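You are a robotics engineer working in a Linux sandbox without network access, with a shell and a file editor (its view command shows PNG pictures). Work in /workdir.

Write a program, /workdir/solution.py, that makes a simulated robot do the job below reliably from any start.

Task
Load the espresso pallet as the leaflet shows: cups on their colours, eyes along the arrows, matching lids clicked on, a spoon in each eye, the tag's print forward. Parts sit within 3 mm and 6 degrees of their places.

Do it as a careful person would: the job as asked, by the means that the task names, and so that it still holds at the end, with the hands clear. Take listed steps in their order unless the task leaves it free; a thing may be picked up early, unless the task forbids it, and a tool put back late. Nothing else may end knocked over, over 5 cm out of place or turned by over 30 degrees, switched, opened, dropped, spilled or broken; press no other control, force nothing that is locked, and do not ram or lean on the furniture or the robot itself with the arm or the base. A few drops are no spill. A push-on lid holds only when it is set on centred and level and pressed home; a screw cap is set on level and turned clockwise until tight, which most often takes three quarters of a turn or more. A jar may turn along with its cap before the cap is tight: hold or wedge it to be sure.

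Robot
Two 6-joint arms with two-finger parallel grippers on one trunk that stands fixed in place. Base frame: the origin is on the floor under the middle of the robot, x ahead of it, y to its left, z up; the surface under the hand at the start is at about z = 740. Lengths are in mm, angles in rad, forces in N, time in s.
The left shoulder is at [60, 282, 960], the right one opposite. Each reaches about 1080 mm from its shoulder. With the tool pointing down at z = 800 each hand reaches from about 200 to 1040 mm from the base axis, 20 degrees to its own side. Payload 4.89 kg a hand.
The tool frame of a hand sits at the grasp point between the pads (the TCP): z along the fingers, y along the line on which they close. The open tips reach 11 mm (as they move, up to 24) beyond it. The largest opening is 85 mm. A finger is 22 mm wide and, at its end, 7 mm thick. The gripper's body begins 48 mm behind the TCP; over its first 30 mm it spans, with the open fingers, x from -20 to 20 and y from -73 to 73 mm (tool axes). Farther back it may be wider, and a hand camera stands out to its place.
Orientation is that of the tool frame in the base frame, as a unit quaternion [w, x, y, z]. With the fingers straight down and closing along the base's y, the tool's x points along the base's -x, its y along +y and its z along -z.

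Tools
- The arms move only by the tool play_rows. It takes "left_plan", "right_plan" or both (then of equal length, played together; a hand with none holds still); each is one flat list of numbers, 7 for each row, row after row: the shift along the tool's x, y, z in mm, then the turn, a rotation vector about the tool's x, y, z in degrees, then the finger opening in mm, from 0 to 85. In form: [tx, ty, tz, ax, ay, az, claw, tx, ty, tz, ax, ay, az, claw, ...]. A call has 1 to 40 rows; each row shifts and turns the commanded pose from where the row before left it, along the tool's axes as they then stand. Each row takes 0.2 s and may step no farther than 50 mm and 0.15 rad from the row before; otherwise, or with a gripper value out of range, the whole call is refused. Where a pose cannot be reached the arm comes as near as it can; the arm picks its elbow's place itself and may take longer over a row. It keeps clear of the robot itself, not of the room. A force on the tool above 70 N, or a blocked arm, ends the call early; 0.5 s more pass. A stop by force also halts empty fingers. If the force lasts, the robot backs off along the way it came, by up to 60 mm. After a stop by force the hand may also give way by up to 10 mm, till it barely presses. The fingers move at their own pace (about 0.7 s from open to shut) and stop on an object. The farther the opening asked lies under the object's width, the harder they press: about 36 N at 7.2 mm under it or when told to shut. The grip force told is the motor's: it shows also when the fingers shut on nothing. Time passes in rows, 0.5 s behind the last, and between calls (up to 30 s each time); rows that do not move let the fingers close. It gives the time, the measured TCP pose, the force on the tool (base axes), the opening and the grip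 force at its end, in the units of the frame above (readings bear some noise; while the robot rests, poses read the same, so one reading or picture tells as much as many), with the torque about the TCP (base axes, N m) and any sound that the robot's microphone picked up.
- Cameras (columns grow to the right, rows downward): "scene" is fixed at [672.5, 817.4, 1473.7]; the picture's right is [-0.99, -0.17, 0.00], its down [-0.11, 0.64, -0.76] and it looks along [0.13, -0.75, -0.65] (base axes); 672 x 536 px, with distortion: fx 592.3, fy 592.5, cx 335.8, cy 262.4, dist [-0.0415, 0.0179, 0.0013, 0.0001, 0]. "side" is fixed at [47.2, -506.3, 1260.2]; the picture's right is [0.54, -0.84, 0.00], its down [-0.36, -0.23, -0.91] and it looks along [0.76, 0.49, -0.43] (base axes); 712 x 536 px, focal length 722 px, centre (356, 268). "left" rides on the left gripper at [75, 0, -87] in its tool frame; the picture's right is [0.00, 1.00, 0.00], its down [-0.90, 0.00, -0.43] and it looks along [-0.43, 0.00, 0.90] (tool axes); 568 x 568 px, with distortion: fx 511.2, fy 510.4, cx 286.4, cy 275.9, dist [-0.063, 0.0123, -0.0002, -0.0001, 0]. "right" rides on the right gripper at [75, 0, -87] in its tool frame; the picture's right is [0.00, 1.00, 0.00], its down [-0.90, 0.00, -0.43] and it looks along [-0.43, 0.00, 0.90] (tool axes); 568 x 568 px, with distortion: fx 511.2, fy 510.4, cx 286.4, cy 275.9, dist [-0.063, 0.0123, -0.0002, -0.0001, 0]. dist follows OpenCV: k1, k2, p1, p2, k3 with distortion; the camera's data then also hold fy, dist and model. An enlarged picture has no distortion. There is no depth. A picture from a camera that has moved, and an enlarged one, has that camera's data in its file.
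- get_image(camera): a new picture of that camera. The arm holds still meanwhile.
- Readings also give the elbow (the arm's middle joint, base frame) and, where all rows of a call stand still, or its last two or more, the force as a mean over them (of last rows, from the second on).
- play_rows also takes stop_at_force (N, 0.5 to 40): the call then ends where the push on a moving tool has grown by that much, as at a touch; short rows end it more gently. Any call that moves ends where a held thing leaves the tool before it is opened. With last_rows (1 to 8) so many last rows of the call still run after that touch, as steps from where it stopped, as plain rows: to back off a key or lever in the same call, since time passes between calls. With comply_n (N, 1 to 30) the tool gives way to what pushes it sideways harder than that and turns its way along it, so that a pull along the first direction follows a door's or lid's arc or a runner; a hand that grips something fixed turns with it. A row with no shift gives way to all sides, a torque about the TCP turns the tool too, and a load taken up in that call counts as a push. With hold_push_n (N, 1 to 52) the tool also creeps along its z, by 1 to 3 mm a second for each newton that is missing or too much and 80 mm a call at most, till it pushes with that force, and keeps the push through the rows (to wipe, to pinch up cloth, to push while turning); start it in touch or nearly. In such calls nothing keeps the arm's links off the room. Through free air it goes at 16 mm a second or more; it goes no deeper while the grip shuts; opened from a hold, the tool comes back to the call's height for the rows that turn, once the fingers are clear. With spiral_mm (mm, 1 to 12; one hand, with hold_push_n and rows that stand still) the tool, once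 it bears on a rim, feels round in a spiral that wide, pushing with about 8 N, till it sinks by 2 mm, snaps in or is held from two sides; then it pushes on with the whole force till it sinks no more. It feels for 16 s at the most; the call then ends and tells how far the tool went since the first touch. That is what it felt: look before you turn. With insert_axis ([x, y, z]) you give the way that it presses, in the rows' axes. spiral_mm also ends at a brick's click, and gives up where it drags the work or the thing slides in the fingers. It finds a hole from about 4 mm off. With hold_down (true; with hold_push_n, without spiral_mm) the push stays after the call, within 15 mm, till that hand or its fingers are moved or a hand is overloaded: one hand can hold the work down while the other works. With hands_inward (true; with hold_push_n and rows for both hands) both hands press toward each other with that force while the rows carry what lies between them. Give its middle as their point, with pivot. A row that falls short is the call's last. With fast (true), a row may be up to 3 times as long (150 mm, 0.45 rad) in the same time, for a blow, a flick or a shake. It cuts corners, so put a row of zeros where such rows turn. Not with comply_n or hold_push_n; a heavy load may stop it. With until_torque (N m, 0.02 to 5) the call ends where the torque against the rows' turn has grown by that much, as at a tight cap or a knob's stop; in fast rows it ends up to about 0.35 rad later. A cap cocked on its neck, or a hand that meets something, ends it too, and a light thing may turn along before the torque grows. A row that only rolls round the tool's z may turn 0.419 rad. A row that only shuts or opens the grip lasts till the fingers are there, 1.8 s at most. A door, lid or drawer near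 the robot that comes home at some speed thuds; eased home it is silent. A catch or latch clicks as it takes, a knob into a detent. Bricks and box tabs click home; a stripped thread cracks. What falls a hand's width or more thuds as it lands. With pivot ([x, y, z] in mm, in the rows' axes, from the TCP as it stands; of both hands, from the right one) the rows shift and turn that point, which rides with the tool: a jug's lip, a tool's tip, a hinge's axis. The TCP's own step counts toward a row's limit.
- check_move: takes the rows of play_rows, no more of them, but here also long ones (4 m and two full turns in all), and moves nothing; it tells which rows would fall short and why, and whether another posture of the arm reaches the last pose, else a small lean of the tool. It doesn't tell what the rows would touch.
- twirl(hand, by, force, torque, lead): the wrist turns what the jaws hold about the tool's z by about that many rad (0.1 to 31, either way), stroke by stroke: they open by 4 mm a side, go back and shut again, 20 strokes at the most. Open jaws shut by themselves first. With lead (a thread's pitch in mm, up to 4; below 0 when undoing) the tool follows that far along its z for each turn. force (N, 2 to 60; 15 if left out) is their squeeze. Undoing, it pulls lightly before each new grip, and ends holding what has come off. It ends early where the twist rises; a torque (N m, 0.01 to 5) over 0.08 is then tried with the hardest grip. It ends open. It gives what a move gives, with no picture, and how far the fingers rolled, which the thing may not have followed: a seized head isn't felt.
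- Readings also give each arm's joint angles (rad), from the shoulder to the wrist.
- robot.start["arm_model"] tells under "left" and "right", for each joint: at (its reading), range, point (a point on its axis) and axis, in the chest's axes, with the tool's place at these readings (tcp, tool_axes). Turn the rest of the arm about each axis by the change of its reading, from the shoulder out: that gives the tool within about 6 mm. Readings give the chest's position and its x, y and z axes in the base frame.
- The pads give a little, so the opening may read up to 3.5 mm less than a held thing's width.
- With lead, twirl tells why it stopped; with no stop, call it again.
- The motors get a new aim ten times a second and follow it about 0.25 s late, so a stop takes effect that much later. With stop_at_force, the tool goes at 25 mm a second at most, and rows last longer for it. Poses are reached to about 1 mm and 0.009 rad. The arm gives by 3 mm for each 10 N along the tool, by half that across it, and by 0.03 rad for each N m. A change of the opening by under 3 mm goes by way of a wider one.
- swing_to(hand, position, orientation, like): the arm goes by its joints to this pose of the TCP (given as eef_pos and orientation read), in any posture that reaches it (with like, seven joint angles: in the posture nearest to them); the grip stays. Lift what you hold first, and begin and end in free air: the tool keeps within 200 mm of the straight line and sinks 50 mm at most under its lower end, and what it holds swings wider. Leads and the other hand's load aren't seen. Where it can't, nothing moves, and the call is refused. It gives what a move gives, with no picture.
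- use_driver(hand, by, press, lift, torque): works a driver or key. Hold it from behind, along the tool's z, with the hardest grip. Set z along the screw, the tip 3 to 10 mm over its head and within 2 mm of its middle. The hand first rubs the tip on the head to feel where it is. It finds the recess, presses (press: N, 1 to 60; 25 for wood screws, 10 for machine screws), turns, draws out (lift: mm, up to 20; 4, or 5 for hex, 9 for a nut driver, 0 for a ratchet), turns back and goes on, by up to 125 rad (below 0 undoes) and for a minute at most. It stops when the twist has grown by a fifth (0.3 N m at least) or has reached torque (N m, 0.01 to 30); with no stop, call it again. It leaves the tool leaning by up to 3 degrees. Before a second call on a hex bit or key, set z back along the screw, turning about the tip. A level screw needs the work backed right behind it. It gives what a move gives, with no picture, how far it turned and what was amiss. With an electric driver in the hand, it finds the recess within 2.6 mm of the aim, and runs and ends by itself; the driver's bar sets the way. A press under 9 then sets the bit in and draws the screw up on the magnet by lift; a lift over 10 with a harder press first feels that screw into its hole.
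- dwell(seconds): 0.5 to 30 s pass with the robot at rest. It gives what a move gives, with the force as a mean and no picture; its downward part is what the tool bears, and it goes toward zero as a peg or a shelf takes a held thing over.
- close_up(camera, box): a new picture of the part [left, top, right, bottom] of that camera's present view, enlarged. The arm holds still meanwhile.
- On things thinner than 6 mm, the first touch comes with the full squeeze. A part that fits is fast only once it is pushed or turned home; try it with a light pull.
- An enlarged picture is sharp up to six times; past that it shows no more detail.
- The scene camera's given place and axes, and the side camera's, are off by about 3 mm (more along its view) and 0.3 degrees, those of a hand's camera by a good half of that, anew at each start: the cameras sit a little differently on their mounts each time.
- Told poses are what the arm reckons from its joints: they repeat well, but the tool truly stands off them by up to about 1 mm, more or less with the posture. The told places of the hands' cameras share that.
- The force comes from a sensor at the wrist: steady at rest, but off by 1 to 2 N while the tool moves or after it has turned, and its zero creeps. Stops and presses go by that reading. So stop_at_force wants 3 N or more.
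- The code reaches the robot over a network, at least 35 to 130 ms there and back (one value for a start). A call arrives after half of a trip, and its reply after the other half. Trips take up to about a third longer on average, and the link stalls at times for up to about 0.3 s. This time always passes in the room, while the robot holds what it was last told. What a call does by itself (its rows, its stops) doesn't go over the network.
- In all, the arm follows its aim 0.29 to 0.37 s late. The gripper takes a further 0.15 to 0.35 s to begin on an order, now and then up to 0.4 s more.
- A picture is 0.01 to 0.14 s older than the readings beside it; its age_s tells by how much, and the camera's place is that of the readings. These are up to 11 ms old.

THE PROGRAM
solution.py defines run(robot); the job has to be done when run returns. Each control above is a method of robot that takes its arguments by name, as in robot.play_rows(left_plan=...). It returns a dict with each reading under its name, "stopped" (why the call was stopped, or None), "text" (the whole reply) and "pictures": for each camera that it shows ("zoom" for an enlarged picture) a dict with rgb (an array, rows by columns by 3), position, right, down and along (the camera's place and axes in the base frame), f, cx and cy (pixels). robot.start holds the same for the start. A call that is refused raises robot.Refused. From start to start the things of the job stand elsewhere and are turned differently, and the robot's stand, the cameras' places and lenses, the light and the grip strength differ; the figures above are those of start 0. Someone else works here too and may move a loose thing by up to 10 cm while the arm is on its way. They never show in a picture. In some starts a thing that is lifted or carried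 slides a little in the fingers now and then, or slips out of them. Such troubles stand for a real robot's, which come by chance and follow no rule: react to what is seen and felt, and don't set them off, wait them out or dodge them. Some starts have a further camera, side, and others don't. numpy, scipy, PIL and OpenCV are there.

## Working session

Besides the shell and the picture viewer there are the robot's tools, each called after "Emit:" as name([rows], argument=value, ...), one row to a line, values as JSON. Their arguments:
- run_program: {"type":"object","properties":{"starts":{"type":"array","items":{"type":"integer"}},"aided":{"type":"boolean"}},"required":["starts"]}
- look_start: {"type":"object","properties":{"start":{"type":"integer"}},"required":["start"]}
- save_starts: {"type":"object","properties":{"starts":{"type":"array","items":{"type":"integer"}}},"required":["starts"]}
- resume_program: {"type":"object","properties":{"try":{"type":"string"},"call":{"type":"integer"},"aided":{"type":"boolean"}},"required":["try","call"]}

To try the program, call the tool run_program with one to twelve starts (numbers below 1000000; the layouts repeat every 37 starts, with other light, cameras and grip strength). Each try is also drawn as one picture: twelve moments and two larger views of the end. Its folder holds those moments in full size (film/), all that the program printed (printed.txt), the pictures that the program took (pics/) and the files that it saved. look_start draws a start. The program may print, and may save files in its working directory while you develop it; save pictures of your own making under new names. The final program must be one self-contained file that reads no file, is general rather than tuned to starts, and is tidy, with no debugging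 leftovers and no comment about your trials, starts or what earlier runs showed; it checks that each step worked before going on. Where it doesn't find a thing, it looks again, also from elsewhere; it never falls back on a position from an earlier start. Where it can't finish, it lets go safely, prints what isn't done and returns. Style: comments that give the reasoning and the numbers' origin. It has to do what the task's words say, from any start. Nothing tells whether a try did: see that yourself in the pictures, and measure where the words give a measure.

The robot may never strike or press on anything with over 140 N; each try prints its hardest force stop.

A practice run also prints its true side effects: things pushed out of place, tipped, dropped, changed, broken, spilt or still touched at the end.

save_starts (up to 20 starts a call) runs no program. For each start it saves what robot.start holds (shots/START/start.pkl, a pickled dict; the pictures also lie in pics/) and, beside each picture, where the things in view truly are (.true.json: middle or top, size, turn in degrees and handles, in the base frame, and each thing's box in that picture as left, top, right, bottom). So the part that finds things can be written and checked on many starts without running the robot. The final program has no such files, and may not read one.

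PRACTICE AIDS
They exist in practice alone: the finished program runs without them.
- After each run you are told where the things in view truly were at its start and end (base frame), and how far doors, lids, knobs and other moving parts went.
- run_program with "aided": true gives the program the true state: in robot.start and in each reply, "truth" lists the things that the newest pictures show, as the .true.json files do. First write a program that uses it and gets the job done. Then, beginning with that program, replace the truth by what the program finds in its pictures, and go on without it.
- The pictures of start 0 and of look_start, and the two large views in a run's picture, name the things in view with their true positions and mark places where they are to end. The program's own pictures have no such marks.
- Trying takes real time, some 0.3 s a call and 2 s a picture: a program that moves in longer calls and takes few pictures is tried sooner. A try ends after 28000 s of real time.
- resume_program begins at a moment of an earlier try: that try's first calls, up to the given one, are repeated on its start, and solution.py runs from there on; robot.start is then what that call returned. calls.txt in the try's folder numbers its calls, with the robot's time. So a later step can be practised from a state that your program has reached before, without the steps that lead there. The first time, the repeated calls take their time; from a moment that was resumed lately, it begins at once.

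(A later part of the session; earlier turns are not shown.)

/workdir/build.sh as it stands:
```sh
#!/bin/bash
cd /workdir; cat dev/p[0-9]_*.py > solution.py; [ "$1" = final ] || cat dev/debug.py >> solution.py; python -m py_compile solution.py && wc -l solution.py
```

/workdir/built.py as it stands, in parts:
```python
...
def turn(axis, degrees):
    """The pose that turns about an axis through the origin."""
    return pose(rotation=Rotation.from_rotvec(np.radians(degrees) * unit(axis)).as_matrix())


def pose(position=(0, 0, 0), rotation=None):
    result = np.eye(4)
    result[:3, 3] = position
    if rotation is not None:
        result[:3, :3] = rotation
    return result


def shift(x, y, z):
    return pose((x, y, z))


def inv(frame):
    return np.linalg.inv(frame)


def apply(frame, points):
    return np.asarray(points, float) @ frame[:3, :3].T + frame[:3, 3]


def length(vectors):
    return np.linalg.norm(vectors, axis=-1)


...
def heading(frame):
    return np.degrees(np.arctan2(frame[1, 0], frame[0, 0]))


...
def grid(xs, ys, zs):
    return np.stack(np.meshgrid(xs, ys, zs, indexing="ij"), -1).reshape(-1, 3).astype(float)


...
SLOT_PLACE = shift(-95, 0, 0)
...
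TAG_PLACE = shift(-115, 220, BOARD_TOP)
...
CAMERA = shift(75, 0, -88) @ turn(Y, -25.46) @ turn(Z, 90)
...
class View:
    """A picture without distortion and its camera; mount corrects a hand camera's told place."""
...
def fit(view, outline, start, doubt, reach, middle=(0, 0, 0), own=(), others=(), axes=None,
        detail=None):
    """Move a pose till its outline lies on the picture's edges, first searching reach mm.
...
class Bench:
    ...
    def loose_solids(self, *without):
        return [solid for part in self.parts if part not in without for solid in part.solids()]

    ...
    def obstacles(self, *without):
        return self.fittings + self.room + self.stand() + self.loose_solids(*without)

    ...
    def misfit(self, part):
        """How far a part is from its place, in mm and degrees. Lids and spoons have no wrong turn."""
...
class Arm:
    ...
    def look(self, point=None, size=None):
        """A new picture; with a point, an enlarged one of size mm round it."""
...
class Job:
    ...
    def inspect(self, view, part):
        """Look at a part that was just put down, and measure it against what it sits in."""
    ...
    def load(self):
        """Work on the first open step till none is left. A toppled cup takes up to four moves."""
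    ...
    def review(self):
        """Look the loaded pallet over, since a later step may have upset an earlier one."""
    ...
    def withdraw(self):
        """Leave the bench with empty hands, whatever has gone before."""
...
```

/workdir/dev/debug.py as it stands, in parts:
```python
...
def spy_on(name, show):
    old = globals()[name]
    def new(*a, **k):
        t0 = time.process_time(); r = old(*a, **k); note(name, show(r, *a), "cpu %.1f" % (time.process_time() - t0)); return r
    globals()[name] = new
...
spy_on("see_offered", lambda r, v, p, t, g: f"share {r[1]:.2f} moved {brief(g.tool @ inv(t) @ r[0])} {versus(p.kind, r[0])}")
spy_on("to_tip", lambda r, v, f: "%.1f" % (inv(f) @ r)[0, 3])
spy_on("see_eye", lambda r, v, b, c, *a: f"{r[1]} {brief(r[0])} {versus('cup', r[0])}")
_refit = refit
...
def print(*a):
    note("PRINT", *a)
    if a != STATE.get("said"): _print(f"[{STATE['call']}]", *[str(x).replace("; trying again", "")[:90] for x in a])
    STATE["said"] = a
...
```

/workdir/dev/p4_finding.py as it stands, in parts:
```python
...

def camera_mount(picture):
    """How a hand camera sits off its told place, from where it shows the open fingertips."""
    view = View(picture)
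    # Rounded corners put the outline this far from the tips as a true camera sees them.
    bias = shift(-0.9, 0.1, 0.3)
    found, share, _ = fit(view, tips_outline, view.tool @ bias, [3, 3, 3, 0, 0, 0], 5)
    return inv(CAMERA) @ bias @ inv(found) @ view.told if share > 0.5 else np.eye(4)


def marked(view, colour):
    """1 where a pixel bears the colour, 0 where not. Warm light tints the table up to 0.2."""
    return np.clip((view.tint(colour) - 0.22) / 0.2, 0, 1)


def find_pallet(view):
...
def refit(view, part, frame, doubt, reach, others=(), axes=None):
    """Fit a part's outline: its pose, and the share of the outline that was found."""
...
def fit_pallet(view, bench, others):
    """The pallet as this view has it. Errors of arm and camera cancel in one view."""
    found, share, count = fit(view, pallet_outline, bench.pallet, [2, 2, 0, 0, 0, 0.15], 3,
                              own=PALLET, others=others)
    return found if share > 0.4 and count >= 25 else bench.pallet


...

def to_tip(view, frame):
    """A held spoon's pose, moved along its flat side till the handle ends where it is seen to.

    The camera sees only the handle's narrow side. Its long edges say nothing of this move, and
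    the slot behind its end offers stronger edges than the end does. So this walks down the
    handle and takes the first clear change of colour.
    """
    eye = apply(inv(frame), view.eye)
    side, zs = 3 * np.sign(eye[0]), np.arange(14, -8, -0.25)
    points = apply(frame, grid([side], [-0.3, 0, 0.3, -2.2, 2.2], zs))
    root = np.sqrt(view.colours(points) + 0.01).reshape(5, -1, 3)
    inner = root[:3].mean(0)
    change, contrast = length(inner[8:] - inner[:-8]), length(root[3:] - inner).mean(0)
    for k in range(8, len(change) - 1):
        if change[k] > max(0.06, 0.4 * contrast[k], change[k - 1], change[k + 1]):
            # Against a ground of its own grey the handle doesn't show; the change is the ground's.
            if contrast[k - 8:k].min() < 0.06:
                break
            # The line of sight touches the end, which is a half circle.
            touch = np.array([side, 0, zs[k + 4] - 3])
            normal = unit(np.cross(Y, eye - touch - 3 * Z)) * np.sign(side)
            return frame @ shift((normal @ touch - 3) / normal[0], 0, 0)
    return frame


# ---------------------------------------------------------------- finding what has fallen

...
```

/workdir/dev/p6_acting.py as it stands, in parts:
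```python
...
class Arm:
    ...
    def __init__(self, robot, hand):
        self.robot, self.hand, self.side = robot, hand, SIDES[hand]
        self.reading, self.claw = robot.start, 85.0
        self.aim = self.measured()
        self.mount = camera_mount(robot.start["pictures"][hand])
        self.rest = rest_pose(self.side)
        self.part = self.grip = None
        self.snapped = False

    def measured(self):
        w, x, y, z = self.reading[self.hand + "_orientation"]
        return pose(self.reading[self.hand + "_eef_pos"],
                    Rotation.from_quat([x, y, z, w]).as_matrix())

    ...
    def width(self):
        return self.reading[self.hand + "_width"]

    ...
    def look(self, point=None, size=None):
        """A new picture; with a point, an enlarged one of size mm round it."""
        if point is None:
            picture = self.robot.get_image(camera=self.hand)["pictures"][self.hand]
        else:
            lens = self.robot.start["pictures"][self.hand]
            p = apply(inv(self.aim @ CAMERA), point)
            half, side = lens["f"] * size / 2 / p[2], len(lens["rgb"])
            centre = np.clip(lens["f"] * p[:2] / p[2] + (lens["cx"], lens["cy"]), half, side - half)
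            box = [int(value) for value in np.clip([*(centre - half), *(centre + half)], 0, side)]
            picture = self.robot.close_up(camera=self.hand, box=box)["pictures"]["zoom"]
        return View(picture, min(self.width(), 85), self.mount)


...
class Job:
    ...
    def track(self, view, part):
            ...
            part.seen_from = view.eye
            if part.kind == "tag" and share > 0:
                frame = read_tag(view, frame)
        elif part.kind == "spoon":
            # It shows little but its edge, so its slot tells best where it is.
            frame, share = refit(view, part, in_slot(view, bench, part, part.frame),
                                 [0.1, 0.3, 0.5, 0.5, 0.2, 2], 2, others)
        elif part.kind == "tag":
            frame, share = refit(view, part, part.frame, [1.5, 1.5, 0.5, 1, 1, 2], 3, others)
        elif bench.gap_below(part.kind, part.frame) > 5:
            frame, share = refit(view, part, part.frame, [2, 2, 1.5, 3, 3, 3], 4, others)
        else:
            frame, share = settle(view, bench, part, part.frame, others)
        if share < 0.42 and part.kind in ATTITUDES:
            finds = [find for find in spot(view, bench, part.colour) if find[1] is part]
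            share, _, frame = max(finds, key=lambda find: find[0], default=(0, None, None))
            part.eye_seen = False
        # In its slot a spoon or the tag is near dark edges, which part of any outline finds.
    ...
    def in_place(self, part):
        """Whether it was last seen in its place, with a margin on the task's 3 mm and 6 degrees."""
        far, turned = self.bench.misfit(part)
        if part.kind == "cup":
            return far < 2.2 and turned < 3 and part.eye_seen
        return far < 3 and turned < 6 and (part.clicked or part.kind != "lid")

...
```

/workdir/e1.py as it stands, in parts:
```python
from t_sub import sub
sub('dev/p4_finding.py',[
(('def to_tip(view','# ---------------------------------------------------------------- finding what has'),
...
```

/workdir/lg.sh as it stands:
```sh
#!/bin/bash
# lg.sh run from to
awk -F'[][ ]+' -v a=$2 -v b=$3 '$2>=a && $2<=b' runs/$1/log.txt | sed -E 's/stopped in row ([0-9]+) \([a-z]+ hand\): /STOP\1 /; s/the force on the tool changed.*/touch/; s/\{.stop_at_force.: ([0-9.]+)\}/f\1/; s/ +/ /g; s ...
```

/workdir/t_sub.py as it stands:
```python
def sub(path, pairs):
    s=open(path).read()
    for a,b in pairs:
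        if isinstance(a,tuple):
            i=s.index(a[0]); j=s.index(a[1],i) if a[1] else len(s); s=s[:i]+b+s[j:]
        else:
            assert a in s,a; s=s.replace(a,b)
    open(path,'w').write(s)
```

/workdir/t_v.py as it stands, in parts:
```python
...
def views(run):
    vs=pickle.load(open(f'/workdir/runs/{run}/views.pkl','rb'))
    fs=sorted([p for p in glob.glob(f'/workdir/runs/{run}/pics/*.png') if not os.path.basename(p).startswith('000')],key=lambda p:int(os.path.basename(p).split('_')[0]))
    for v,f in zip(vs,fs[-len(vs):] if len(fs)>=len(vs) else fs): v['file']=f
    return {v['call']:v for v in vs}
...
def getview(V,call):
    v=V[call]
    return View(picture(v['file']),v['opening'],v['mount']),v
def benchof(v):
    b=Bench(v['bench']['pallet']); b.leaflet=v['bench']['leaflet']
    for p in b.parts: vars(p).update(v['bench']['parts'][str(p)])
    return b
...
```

```bash
cd /workdir && ./lg.sh 021_start93 108 135 | cut -c1-170; echo; ./lg.sh 021_start99 95 135 | grep -v '^\[[ 0-9.]*\] [lr] '; echo;  ./lg.sh 021_start87 115 125 | grep -v '^\[[ 0-9.]*\] [lr] '
```

```text
[108 215.9] l 1 c0.0 -> [832.5 290.2 814.3] Tq [3. -3. -1.] w 52.5 F [-0.2 -0.1 0.2] 
[109 217.2] l 3 c0.0 -> [832.6 290.4 867.5] Tq [-1. 0. -2.] w 52.5 F [0.1 0.2 -0.5] 
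[110 221.4] l 17 c0.0 -> [781. 61. 878.] Tq [-59. 96. -8.] w 52.5 F [7. 4.4 0.7] 
[111 221.4] hold red cup moved [0.9 0.1 -1.2] [0.1 0.9 -0.3] share 0.80 | err [0.3 0.7 1.4] yaw 0.6 trueT 0
[111 221.4] goal red cup shift [0.3 -0.5 0. ] turn 0.0 
[112 222.7] l 1 c0.0 -> [781.6 59.9 857.5] Tq [-54. 101. -7.] w 52.5 F [7.3 4.1 0.6] 
[113 225.2] l 9 c0.0 f4 -> [781.7 60. 834.4] Tq [-7. 8. -1.] w 52.5 F [0.4 0.5 0.4] 
[113 225.2] lowered: off [0.1 0.1 0.7] lag before [-0.2 0.2 -0.6]
[114 226.5] l 1 c72.0 -> [781.8 60.1 833.4] Tq [-2. 6. 0.] w 72.0 F [0.4 0.1 0.4] 
[115 228.0] l 4 c72.0 -> [781.6 59.9 887.5] Tq [-5. 0. -3.] w 72.0 F [-0.1 0.3 -0.1] 
[116 229.5] l 1 c70.0 -> [781.6 59.9 887.5] Tq [-3. -6. -2.] w 70.0 F [-0.5 0.2 -0.3] 
[117 229.5] track red cup True [782.2 59.9 768. ] h90.4 T0.0 eye share 0.89 | err [0.2 0.9 0. ] yaw 0.4 trueT 0 misfit [1.3 0.2]
[117 229.5] INSPECT red cup [1.2 0.1] ok
[117 229.5] LOAD yellow cup
[118 234.4] l 14 c85.0 -> [886.4 183.9 904.4] Tq [16. -45. 1.] w 84.8 F [-3. -1.2 -0.5] 
[119 234.4] track yellow cup True [895.5 180.1 748. ] h-179.9 T0.0 eye share 0.86 | err [0.5 0.1 0. ] yaw 0.1 trueT 0 misfit 
[119 234.4] PLAN yellow cup left final [781.6 -29.2 768. ] h-89.8 T0.0 lean 0/0 cost 0
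[120 236.7] l 3 c72.0 -> [895.6 180.4 867.9] Tq [12. -24. 1.] w 72.0 F [-1.8 -0.8 -0.1] 
[121 236.7] track yellow cup True [895.8 180.1 748. ] h-179.7 T0.0 eye share 0.95 | err [0.8 0. 0. ] yaw 0.3 trueT 0 misfit 
[122 238.3] l 1 c72.0 -> [895.4 179.3 854.6] Tq [18. -25. -1.] w 72.0 F [-1.8 -1.3 -0.2] 
[123 241.2] l 11 c72.0 f6 -> [896.6 180.6 814.5] Tq [4. 1. -1.] w 72.0 F [0. -0.2 0. ] 
[123 241.2] lowered: off [0.8 0.5 0.1] lag before [-0.3 -0.5 -0.3]
[124 242.9] l 1 c0.0 -> [896.6 180.6 814.6] Tq [-2. -1. 1.] w 0.0 F [-0.1 0.2 0. ] 
[124 242.9] PRINT yellow cup: the fingers missed it; trying again
[125 244.6] l 1 c72.0 -> [896.6 180.6 814.6] Tq [2. 0. 0.] w 72.5 F [0.1 0. 0.6] 
[126 245.9] l 3 c72.0 -> [896.6 180.7 854.1] Tq [-4. 4. 1.] w 72.5 F [0.5 0.3 0. ] 
[127 249.4] l 12 c85.0 -> [698.1 237.1 1077.9] Tq [0. -17. 3.] w 85.2 F [-1.4 0. 0.5] 
[129 254.1] l 10 c85.0 -> [509.5 305.5 1077.5] Tq [5. -19. 5.] w 85.2 F [-1.5 -0.5 0.1] 
[130 254.1] searched; missing []
[131 259.6] l 15 c85.0 -> [862.5 239.2 904.5] Tq [11. -14. 0.] w 85.2 F [-0.8 -0.9 -0.1] 
[132 259.6] track yellow cup True [871.5 236.2 748. ] h179.5 T0.0 eye share 0.83 | err [0.5 0.2 0. ] yaw 0.5 trueT 0 misfit 
[132 259.6] PLAN yellow cup left final [781.6 -29.2 768. ] h-89.8 T0.0 lean 0/0 cost 0
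[133 263.2] l 7 c72.0 -> [871.7 235.9 867.4] Tq [4. -3. -2.] w 72.5 F [0. -0.1 0.1] 
[134 263.2] track yellow cup True [871.5 236. 748. ] h179.8 T0.0 eye share 0.96 | err [0.5 0. 0. ] yaw 0.8 trueT 0 misfit 
[135 264.8] l 1 c72.0 -> [871.8 235.9 855.1] Tq [-2. 3. 0.] w 72.5 F [0.2 0.2 0.5] 

[96 226.7] hold orange lid moved [0. 0. -1.1] [0.2 -0.3 -0.1] share 0.81 | err [0.8 0.4 1. ] yaw -179.9 trueT 0
[96 226.7] goal orange lid shift [1.6 2.3 0. ] turn 0.0 | err [1.2 0.8 -0. ] yaw -0.1 trueT 0
[98 229.8] lowered: off [0.4 0.1 6.3] lag before [-1.2 -0.4 0.3]
[108 240.2] track orange lid True [872.8 21.2 822.3] h29.9 T0.1 share 0.96 | err [0.8 1.2 0.3] yaw 179.9 trueT 0 misfit [3.4 0.1]
[108 240.2] INSPECT orange lid [0.1 0.1] ok
[108 240.2] LOAD red cup
[111 249.7] track red cup True [623.1 216.9 740. ] h57.7 T0.0 eye share 0.87 | err [-0.1 0.5 -0. ] yaw -0.3 trueT 0 misfit 
[111 249.7] PLAN red cup left final [780.5 109.2 768. ] h89.8 T0.0 lean 0/0 cost 0
[113 254.5] track red cup True [622.9 217.2 740. ] h57.7 T0.0 eye share 0.89 | err [-0.3 0.8 -0. ] yaw -0.3 trueT 0 misfit 
[115 259.2] lowered: off [-0.2 -0.2 0.6] lag before [0.7 1.9 0.1]
[119 265.8] hold red cup moved [0.2 -0.2 0.5] [0.5 0.3 4.1] share 0.72 | err [-0.4 0.7 -0.3] yaw 0.0 trueT 1
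[119 265.8] goal red cup shift [0.3 1. -0. ] turn 0.0 
[121 269.8] lowered: off [0.2 0.1 -0.2] lag before [0.8 2.5 1. ]
[125 274.1] track red cup True [781. 110.6 768. ] h89.4 T0.0 eye share 0.80 | err [0.1 0.6 -0. ] yaw -0.6 trueT 0 misfit [1.5 0.4]
[125 274.1] INSPECT red cup [0.5 0.4] ok
[125 274.1] LOAD yellow cup
[128 284.8] track yellow cup False None share 0.98 misfit 
[128 284.8] PRINT yellow cup: it isn't to be seen; trying again
[133 296.2] searched; missing []
[135 300.8] track yellow cup True [606.5 115.6 740. ] h-129.7 T0.0 eye share 0.89 | err [-0.3 -0.4 0. ] yaw 0.3 trueT 0 misfit 
[135 300.8] PLAN yellow cup left final [780.2 19.2 768. ] h-90.2 T0.0 lean 0/0 cost 0

[117 230.0] track yellow cup True [781.2 -29.5 768. ] h-89.8 T0.0 eye share 0.87 | err [0.2 -0.5 0. ] yaw 0.2 trueT 0 misfit [1.6 0.1]
[117 230.0] INSPECT yellow cup [1. 0.2] ok
[117 230.0] LOAD red lid
[117 230.0] PLAN red lid right final [781. 58.4 822. ] h75.1 T0.0 lean 0/0 cost 0
[120 242.9] track red lid True [843. -360.5 740. ] h0.0 T0.0 share 1.00 | err [-1. -0.5 0. ] yaw -72.0 trueT 0 misfit 
[120 242.9] PRINT red lid: it lies otherwise than it seemed; trying again
[121 244.5] PLAN red lid right final [781. 58.4 822. ] h90.1 T0.0 lean 0/0 cost 0
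[123 246.3] track red lid True [843.3 -360.6 740. ] h0.0 T0.0 share 1.00 | err [-0.7 -0.6 0. ] yaw -72.0 trueT 0 misfit 
[125 250.5] lowered: off [0.2 0.1 -0.4] lag before [-1.1 0.4 0.2]
```

```bash
cd /workdir && python - <<'E'
from t_sub import sub
sub('dev/p4_finding.py',[
(('def camera_mount','def marked'),'''def camera_mount(picture):
    """How well a hand camera's picture shows the open fingertips, and how it sits by that."""
    view = View(picture)
    # Rounded corners put the outline this far from the tips as a true camera sees them.
    bias = shift(-0.9, 0.1, 0.3)
    # A camera may be 5 mm off its told place; from that far, a fit catches on the pads' edges.
    starts = [view.told @ pose(step) @ inv(CAMERA) @ bias
              for step in grid([0], [0, -3, 3], [0, -5, 5])]
    found, share, _ = max((fit(view, tips_outline, start, [5, 5, 5, 0, 0, 0], 5)
                           for start in starts), key=lambda result: result[1])
    return share, inv(CAMERA) @ bias @ inv(found) @ view.told


'''),
(('def to_tip','# ---------------------------------------------------------------- finding what has fallen'),'''def see_tag(view, bench):
    """Fit the tag in its holder or in the slot. Both are so wide that it may tip by 8 degrees."""
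    tag, pallet = bench.tag, fit_pallet(view, bench, bench.loose_solids())
    slot = min(pallet @ SLOT_PLACE, pallet @ TAG_PLACE,
               key=lambda place: length((place - tag.frame)[:3, 3]))
    if length((slot - tag.frame)[:3, 3]) > 10:
        return refit(view, tag, tag.frame, [1.5, 1.5, 0.5, 1, 1, 2], 3, bench.obstacles(tag))
    # It tips about the slot's half height.
    pivot, upright = 5 * Z, slot @ turn(Z, heading(inv(slot) @ tag.frame))
    fits = [fit(view, tag_outline, upright @ pose(pivot) @ turn(Y, lean) @ pose(-pivot),
                [0.6, 1.2, 0.3, 0.5, 2, 1.5], 2, pivot, others=bench.obstacles(tag))
            for lean in (0, -8, 8)]
    return max(fits, key=lambda result: result[1])[:2]


'''),
])
sub('dev/p6_acting.py',[
('''        self.mount = camera_mount(robot.start["pictures"][hand])
''','''        self.mount, self.mount_share = np.eye(4), 0.6
        self.calibrate(robot.start["pictures"][hand])
'''),
('''    def measured(self):''','''    def calibrate(self, picture):
        """Keep the camera's mount from the picture that has shown the open fingertips best."""
        if self.width() > 84.5 and self.mount_share < 0.93:
            share, mount = camera_mount(picture)
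            if share > self.mount_share:
                self.mount, self.mount_share = mount, share

    def measured(self):'''),
('''            picture = self.robot.get_image(camera=self.hand)["pictures"][self.hand]
''','''            picture = self.robot.get_image(camera=self.hand)["pictures"][self.hand]
            self.calibrate(picture)
'''),
('''            frame, share = refit(view, part, part.frame, [1.5, 1.5, 0.5, 1, 1, 2], 3, others)
''','''            frame, share = see_tag(view, bench)
'''),
('''        return far < 3 and turned < 6 and (part.clicked or part.kind != "lid")''',
'''        return far < 3 and turned < 4.5 and (part.clicked or part.kind != "lid")'''),
])
sub('dev/debug.py',[('''spy_on("to_tip", lambda r, v, f: "%.1f" % (inv(f) @ r)[0, 3])
''','''spy_on("camera_mount", lambda r, *a: f"{r[0]:.2f} {r[1][:3, 3]}")
''')])
E
cat > t_tag3.py <<'E'
from t_v import *
import re
for r in sorted(glob.glob('runs/010_*/views.pkl')+glob.glob('runs/02*/views.pkl')):
    run=r.split('/')[1]; V=views(run); L=open(f'runs/{run}/log.txt').read().split('\n'); out=[]
    for i,l in enumerate(L):
        if 'track tag' in l:
            c=int(l[1:].split()[0]); view,v=getview(V,c); b=benchof(v)
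            t=[t for t in v['truth'] if t['name']=='batch tag'][0]
            f,s=see_tag(view,b)
            out.append(f"{c} true {t['tilt']} got {np.degrees(np.arcsin(f[0,2])):.1f} ({s:.2f}) err {np.round(apply(f,(0,0,18))-t['centre'],1)}")
    print(run[4:],' | '.join(out))
E
export OMP_NUM_THREADS=1 OPENBLAS_NUM_THREADS=1; python t_tag3.py; grep -h -o 'left_width.*\|w 8[3-6][.0-9]*' runs/02*/log.txt | sort | uniq -c
```

```text
start37 255 true 0 got -1.3 (0.86) err [ 0.7  0.1 -0.1] | 279 true 5 got 5.4 (0.92) err [ 0.5  0.6 -0.3]
start38 257 true 0 got -0.9 (0.86) err [ 0.9  0.2 -0. ] | 274 true 5 got 6.6 (0.94) err [ 0.5  0.4 -0.1]
start44 233 true 0 got -1.0 (0.86) err [0.9 0.3 0.1] | 256 true 69 got -7.5 (0.29) err [-18.2  -0.6   9.9]
start45 292 true 0 got -0.2 (0.94) err [-0.2  0.1  0. ] | 307 true 0 got 0.2 (0.92) err [-0.6  0.5 -0. ]
start48 252 true 0 got -0.9 (0.84) err [-0.3  0.7 -0.1] | 275 true 0 got 0.3 (0.96) err [-0.7  0.6 -0.1]
start54 243 true 0 got 1.1 (0.88) err [-0.2  0.3 -0.1] | 260 true 0 got 0.2 (0.84) err [ 0.1  0.1 -0. ]
start104 253 true 0 got -0.5 (0.86) err [ 0.7  0.1 -0.1] | 269 true 0 got 0.1 (0.90) err [ 1.  -0.4 -0.1]
start78 259 true 0 got 0.2 (0.88) err [ 0.1 -0.3 -0.2] | 276 true 0 got 0.1 (0.94) err [ 0.2 -0.  -0.1]
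start79 323 true 0 got 1.1 (0.86) err [ 0.3 -0.4  0. ] | 340 true 0 got 0.1 (0.92) err [0.4 0.5 0. ]
start83 277 true 0 got 1.0 (0.86) err [ 0.3 -0.1 -0. ] | 294 true 0 got -0.1 (0.92) err [ 0.1 -0.7  0. ]
start84 230 true 0 got 1.6 (0.90) err [-1.1 -0.9 -0. ] | 247 true 0 got 0.3 (0.94) err [-0.7 -0.1 -0.1]
start87 257 true 0 got 1.5 (0.92) err [-0.1 -0.5 -0.1] | 274 true 0 got -0.2 (0.86) err [-0.2 -0.8 -0.1]
start89 300 true 0 got 0.3 (0.84) err [ 0.9  0.6 -0. ] | 317 true 0 got 0.7 (0.94) err [ 0.1  0.  -0.1]
start92 269 true 0 got 0.6 (0.90) err [-0.8  0.3 -0.1] | 286 true 0 got 0.7 (0.92) err [-0.5  0.4 -0.1]
start93 190 true 0 got 3.9 (0.92) err [-0.3  0.6 -0.2] | 213 true 0 got 1.1 (0.94) err [0.9 0.6 0. ]
start94 325 true 0 got 1.6 (0.96) err [-0.1 -0.6  0.1] | 342 true 0 got 1.1 (0.94) err [ 0.3 -0.1  0.1]
start95 248 true 0 got -0.4 (0.90) err [ 0.8 -0.5 -0.1] | 265 true 0 got 0.3 (0.94) err [ 0.1 -0.4 -0. ]
start97 252 true 0 got 1.2 (0.94) err [-0.5  0.1 -0.1] | 269 true 0 got 0.2 (0.94) err [-0.4  0.1 -0.1]
start100 279 true 0 got 2.1 (0.90) err [-0.7 -0.2 -0.1] | 296 true 0 got 0.3 (0.94) err [ 0.2  0.4 -0.1]
start101 255 true 0 got 0.5 (0.88) err [-1.   0.  -0.1] | 272 true 0 got -0.4 (0.92) err [-1.  -0.3 -0.1]
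start102 817 true 0 got 0.9 (0.92) err [ 0.7 -0.1 -0. ] | 840 true 0 got 1.1 (0.94) err [ 0.9  0.2 -0. ]
start103 236 true 0 got -0.1 (0.86) err [0.9 0.5 0. ] | 253 true 8 got -7.7 (0.88) err [ 0.6  0.  -0.1]
start105 242 true 0 got 0.9 (0.84) err [ 0.3  0.6 -0.1] | 259 true 0 got 0.7 (0.98) err [ 0.2 -0.  -0.1]
start106 240 true 0 got 0.3 (0.86) err [ 0.3  0.2 -0.1] | 257 true 0 got 0.2 (0.95) err [ 0.1 -0.3 -0. ]
start107 261 true 0 got 0.5 (0.86) err [ 0.6  0.7 -0. ] | 276 true 0 got -0.2 (0.90) err [1.5 0.5 0.1]
start87 258 true 0 got 1.4 (0.90) err [-0.2 -0.6 -0.1] | 275 true 0 got -0.1 (0.94) err [-0.2 -0.9 -0.1]
start92 269 true 0 got 0.4 (0.90) err [-0.9  0.3 -0.1] | 286 true 0 got -0.1 (0.90) err [-0.9  0.  -0.1]
start93 277 true 0 got 3.9 (0.94) err [-0.3  0.4 -0.2] | 294 true 8 got -7.5 (0.92) err [ 0.5  0.6 -0.2]
start98 261 true 0 got 0.8 (0.90) err [ 0.2 -0.5  0.1] | 278 true 0 got 1.6 (0.96) err [ 0.6 -0.8  0.1]
start99 276 true 0 got 0.1 (0.94) err [ 0.  -0.1 -0.1] | 291 true 0 got 0.6 (0.98) err [ 0.  -0.2 -0.1]
      1 w 83.3
      2 w 83.7
      3 w 84.0
      1 w 84.1
      1 w 84.3
      1 w 84.6
     12 w 84.7
     47 w 84.8
      8 w 84.9
    620 w 85.0
     98 w 85.1
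    274 w 85.2
     90 w 85.3
      1 w 85.7
```

```bash
cd /workdir && python - <<'E'
from t_sub import sub
sub('dev/p4_finding.py',[
(('def see_tag','# ---------------------------------------------------------------- finding what has fallen'),'''def see_tag(view, bench):
    """Fit the standing tag. The pallet's slot is so wide that it may tip by 8 degrees in it."""
    tag, others = bench.tag, bench.obstacles(bench.tag)
    if bench.misfit(tag)[0] > 10:
        return refit(view, tag, tag.frame, [1.5, 1.5, 0.5, 1, 1, 2], 3, others)
    # It tips about the slot's half height.
    pivot, slot = 5 * Z, fit_pallet(view, bench, bench.loose_solids()) @ SLOT_PLACE
    fits = [fit(view, tag_outline, slot @ pose(pivot) @ turn(Y, lean) @ pose(-pivot),
                [0.6, 1.2, 0.3, 0.5, 2, 1.5], 2, pivot, others=others) for lean in (0, -8, 8)]
    return max(fits, key=lambda result: result[1])[:2]


''')])
E
cat > s4.py <<'E'
def test(job):
    b = job.bench
    job.inspect(job.arms["left"].look(), b.tag)
    job.load(); job.review(); job.load(); job.withdraw()
E
python - <<'E'
import pickle
for r in ('021_start93','021_start103'):
    print([s['call'] for s in pickle.load(open(f'/workdir/runs/{r}/states.pkl','rb'))])
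E
grep -n '29[2-5]' runs/021_start93/calls.txt | head
```

```text
[16, 33, 64, 82, 100, 117, 126, 146, 165, 183, 209, 233, 254, 274, 296]
[14, 31, 47, 66, 84, 101, 117, 136, 154, 173, 193, 213, 233, 255]
147:147 292.1 s play_rows
292:292 521.3 s play_rows
293:293 522.6 s play_rows
294:294 522.6 s get_image
295:295 526.7 s play_rows
```

```bash
cd /workdir && cat > s4.py <<'E'
def test(job):
    b = job.bench
    b.tag.frame = b.pallet @ SLOT_PLACE
    job.inspect(job.arms["left"].look(), b.tag)
    job.load(); job.review(); job.load(); job.withdraw()
E
python mk.py 021_start93 293 s4.py
```

```text
2407 solution.py
```

Emit:
resume_program(try="021_start93", call=293, aided=true)

```text
start 93: the program ran to its end; ended at 555 s after 24 calls; force stops 0; side effects: none; picture: runs/022_start93/film.png
truly, at the start (base frame, mm): espresso cup middle [624.0, 269.0, 771.0], turned -104.0 degrees; tasting spoon middle [715.0, -115.0, 787.0], turned -90.0 degrees; espresso cup middle [609.0, 146.0, 759.0], turned -110.0 degrees; tasting spoon middle [715.0, -165.0, 787.0], turned -90.0 degrees; espresso cup middle [824.0, 288.0, 779.0], turned -164.0 degrees; tasting spoon middle [715.0, -215.0, 787.0], turned -90.0 degrees; espresso cup middle [886.0, 180.0, 779.0], turned -180.0 degrees; tasting spoon middle [715.0, -265.0, 787.0], turned -90.0 degrees; batch tag middle [700.0, 235.0, 766.0], turned -90.0 degrees; espresso lid middle [892.0, -147.0, 755.0], turned 142.0 degrees; espresso lid middle [651.0, -269.0, 753.0], turned -115.0 degrees; espresso lid middle [623.0, -135.0, 747.0], turned 123.0 degrees; espresso lid middle [651.0, 47.0, 753.0], turned -15.0 degrees; espresso pallet middle [815.0, 15.0, 765.0], turned -90.0 degrees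; cup set board middle [800.0, 15.0, 768.0], turned -90.0 degrees
truly, at the end (base frame, mm): espresso cup middle [871.0, 70.0, 799.0], turned 91.0 degrees; tasting spoon middle [871.0, 99.0, 809.0], turned 88.0 degrees; espresso cup middle [871.0, -37.0, 799.0], turned -90.0 degrees; tasting spoon middle [781.0, 100.0, 809.0], turned 91.0 degrees; espresso cup middle [781.0, 70.0, 799.0], turned 91.0 degrees; tasting spoon middle [871.0, -66.0, 809.0], turned -93.0 degrees; espresso cup middle [780.0, -37.0, 799.0], turned -90.0 degrees; tasting spoon middle [780.0, -66.0, 809.0], turned -91.0 degrees; batch tag middle [720.0, 16.0, 786.0], turned -90.0 degrees; espresso lid middle [871.0, 61.0, 829.0], turned 129.0 degrees; espresso lid middle [871.0, -29.0, 829.0], turned 122.0 degrees; espresso lid middle [781.0, 61.0, 829.0], turned 139.0 degrees; espresso lid middle [780.0, -29.0, 829.0], turned 0.0 degrees
calls 24 t 555.1 cpu 2
```

```bash
cd /workdir && ./lg.sh 022_start93 0 30
```

```text
[0 0.0] mounts [array([0., 0., 0.]), array([0., 0., 0.])]
[1 0.0] track tag True [720.8 15.6 768. ] h0.1 T7.6 share 0.00 | err [0.4 0.7 -0.2] yaw 0.1 trueT 8 misfit [2. 7.6]
[1 0.0] INSPECT tag [2. 7.6] NOT OK
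[1 0.0] LOAD tag
[1 0.0] PLAN tag left final [720.4 15.5 768. ] h0.2 T0.0 lean 2/10 cost 0.0
[2 524.6] l 2 c66.0 -> [716.2 16.2 860. ] Tq [4. 1. -2.] w 66.0 F [0.1 -0.2 -0.2] 
[3 524.6] track tag True [721.2 15.8 768. ] h0.3 T7.6 share 0.00 | err [0.8 0.8 -0.1] yaw 0.3 trueT 8 misfit [1.6 7.6]
[4 525.8] l 1 c66.0 -> [716.5 15.5 847. ] Tq [5. 0. -2.] w 66.0 F [0. -0.4 -0.2] 
[5 528.6] l 11 c66.0 f6 -> [716.4 15.7 806.4] Tq [2. 1. 2.] w 66.0 F [0.2 -0.1 -0.2] 
[5 528.6] lowered: off [-0.1 -0.1 -0. ] lag before [0. -0. 0.2]
[6 530.7] l 1 c0.0 -> [716.5 15.7 806.5] Tq [6. 1. -1.] w 50.0 F [0. -0.2 -0.2] 
[7 532.0] l 3 c0.0 -> [716.2 15.8 860.2] Tq [4. 4. -3.] w 50.0 F [0.2 -0.4 -0.2] 
[8 533.1] l 2 c0.0 -> [720.6 15.6 850.3] Tq [2. 5. -2.] w 50.0 F [0.4 0. -0.3] 
[9 533.1] hold tag moved [0.1 -0. -0.6] [-0. 0.4 0.3] share 0.90 | err [0.3 -0.3 0.1] yaw 0.1 trueT 0
[9 533.1] goal tag shift [0.2 -0.2 0. ] turn -0.0 
[10 534.4] l 2 c0.0 -> [720.9 15.3 842.2] Tq [-1. 4. 0.] w 50.0 F [0.3 0. 0.1] 
[11 534.4] hold tag moved [-0.1 0.1 0.1] [0.1 0.1 0.1] share 0.92 | err [1.1 0.4 -0.1] yaw 0.1 trueT 0
[11 534.4] goal tag shift [0.5 0.1 0. ] turn -0.0 
[12 535.6] l 2 c0.0 -> [721.6 15.4 819.3] Tq [0. 9. 0.] w 50.0 F [0.6 0.1 0.1] 
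[13 536.5] l 1 c0.0 -> [721.7 15.5 819.2] Tq [1. 7. -1.] w 50.0 F [0.6 0. 0.1] 
[14 537.4] l 1 c0.0 -> [720.8 16.1 819. ] Tq [3. 1. -2.] w 50.0 F [0.1 -0.2 -0.4] 
[15 539.6] l 8 c0.0 f7 -> [720.7 14.4 810.8] Tq [-4. 2. 2.] w 50.0 F [0.2 0.5 0.3] 
[15 539.6] lowered: off [-0.3 -1.1 -0.3] lag before [0.6 0.5 0.2]
[16 540.8] l 2 c0.0 f11 -> [721.1 15.9 806.6] Tq [-6. 1. -3.] w 50.0 F [-0.8 -0.6 2.2] 
[16 540.8] lowered: off [0.1 0.4 0.3] lag before [0.3 -0.6 -0.1]
[17 542.3] l 1 c66.0 -> [721.1 15.9 806.6] Tq [-1. 3. 0.] w 66.0 F [0. 0. -0.2] 
[18 543.8] l 4 c66.0 -> [721.2 15.6 860. ] Tq [0. -1. -1.] w 66.0 F [-0.1 0.1 -0.1] 
[19 545.1] l 1 c70.0 -> [721.2 15.5 860.2] Tq [0. -2. -1.] w 70.0 F [-0.2 0. -0.1] 
[20 545.1] track tag True [720.4 15.7 768. ] h0.4 T0.8 share 0.92 | err [0.7 -0.2 -0. ] yaw 0.4 trueT 0 misfit [0.4 0.8]
[20 545.1] INSPECT tag [0.6 0.8] ok
[21 549.3] l 14 c85.0 -> [757.9 143.5 943.6] Tq [-31. 31. -25.] w 84.8 F [2.1 2.5 0.7] 
[22 549.3] camera_mount 0.98 [0.3 2.4 -1. ] cpu 0.1
[22 549.3] review blue lid 0.98
[22 549.3] review orange lid 0.80
[22 549.3] review red lid 1.00
[22 549.3] review yellow lid 0.93
[22 549.3] review blue spoon 0.99
[22 549.3] review red spoon 0.94
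[22 549.3] review orange spoon 0.72
[22 549.3] review yellow spoon 0.64
[22 549.3] review tag 0.73
[23 554.0] l 18 c85.0 -> [301.3 349.6 1041.2] Tq [-5. -2. 1.] w 84.8 F [-0.2 0.3 0.1] 
[24 555.1] r 2 c70.8 -> [330.3 -305.1 1040.4] Tq [0. -3. -1.] w 70.8 F [-0.4 -0.1 0. ] 
```

```bash
cd /workdir && ./build.sh
```

```text
2407 solution.py
```

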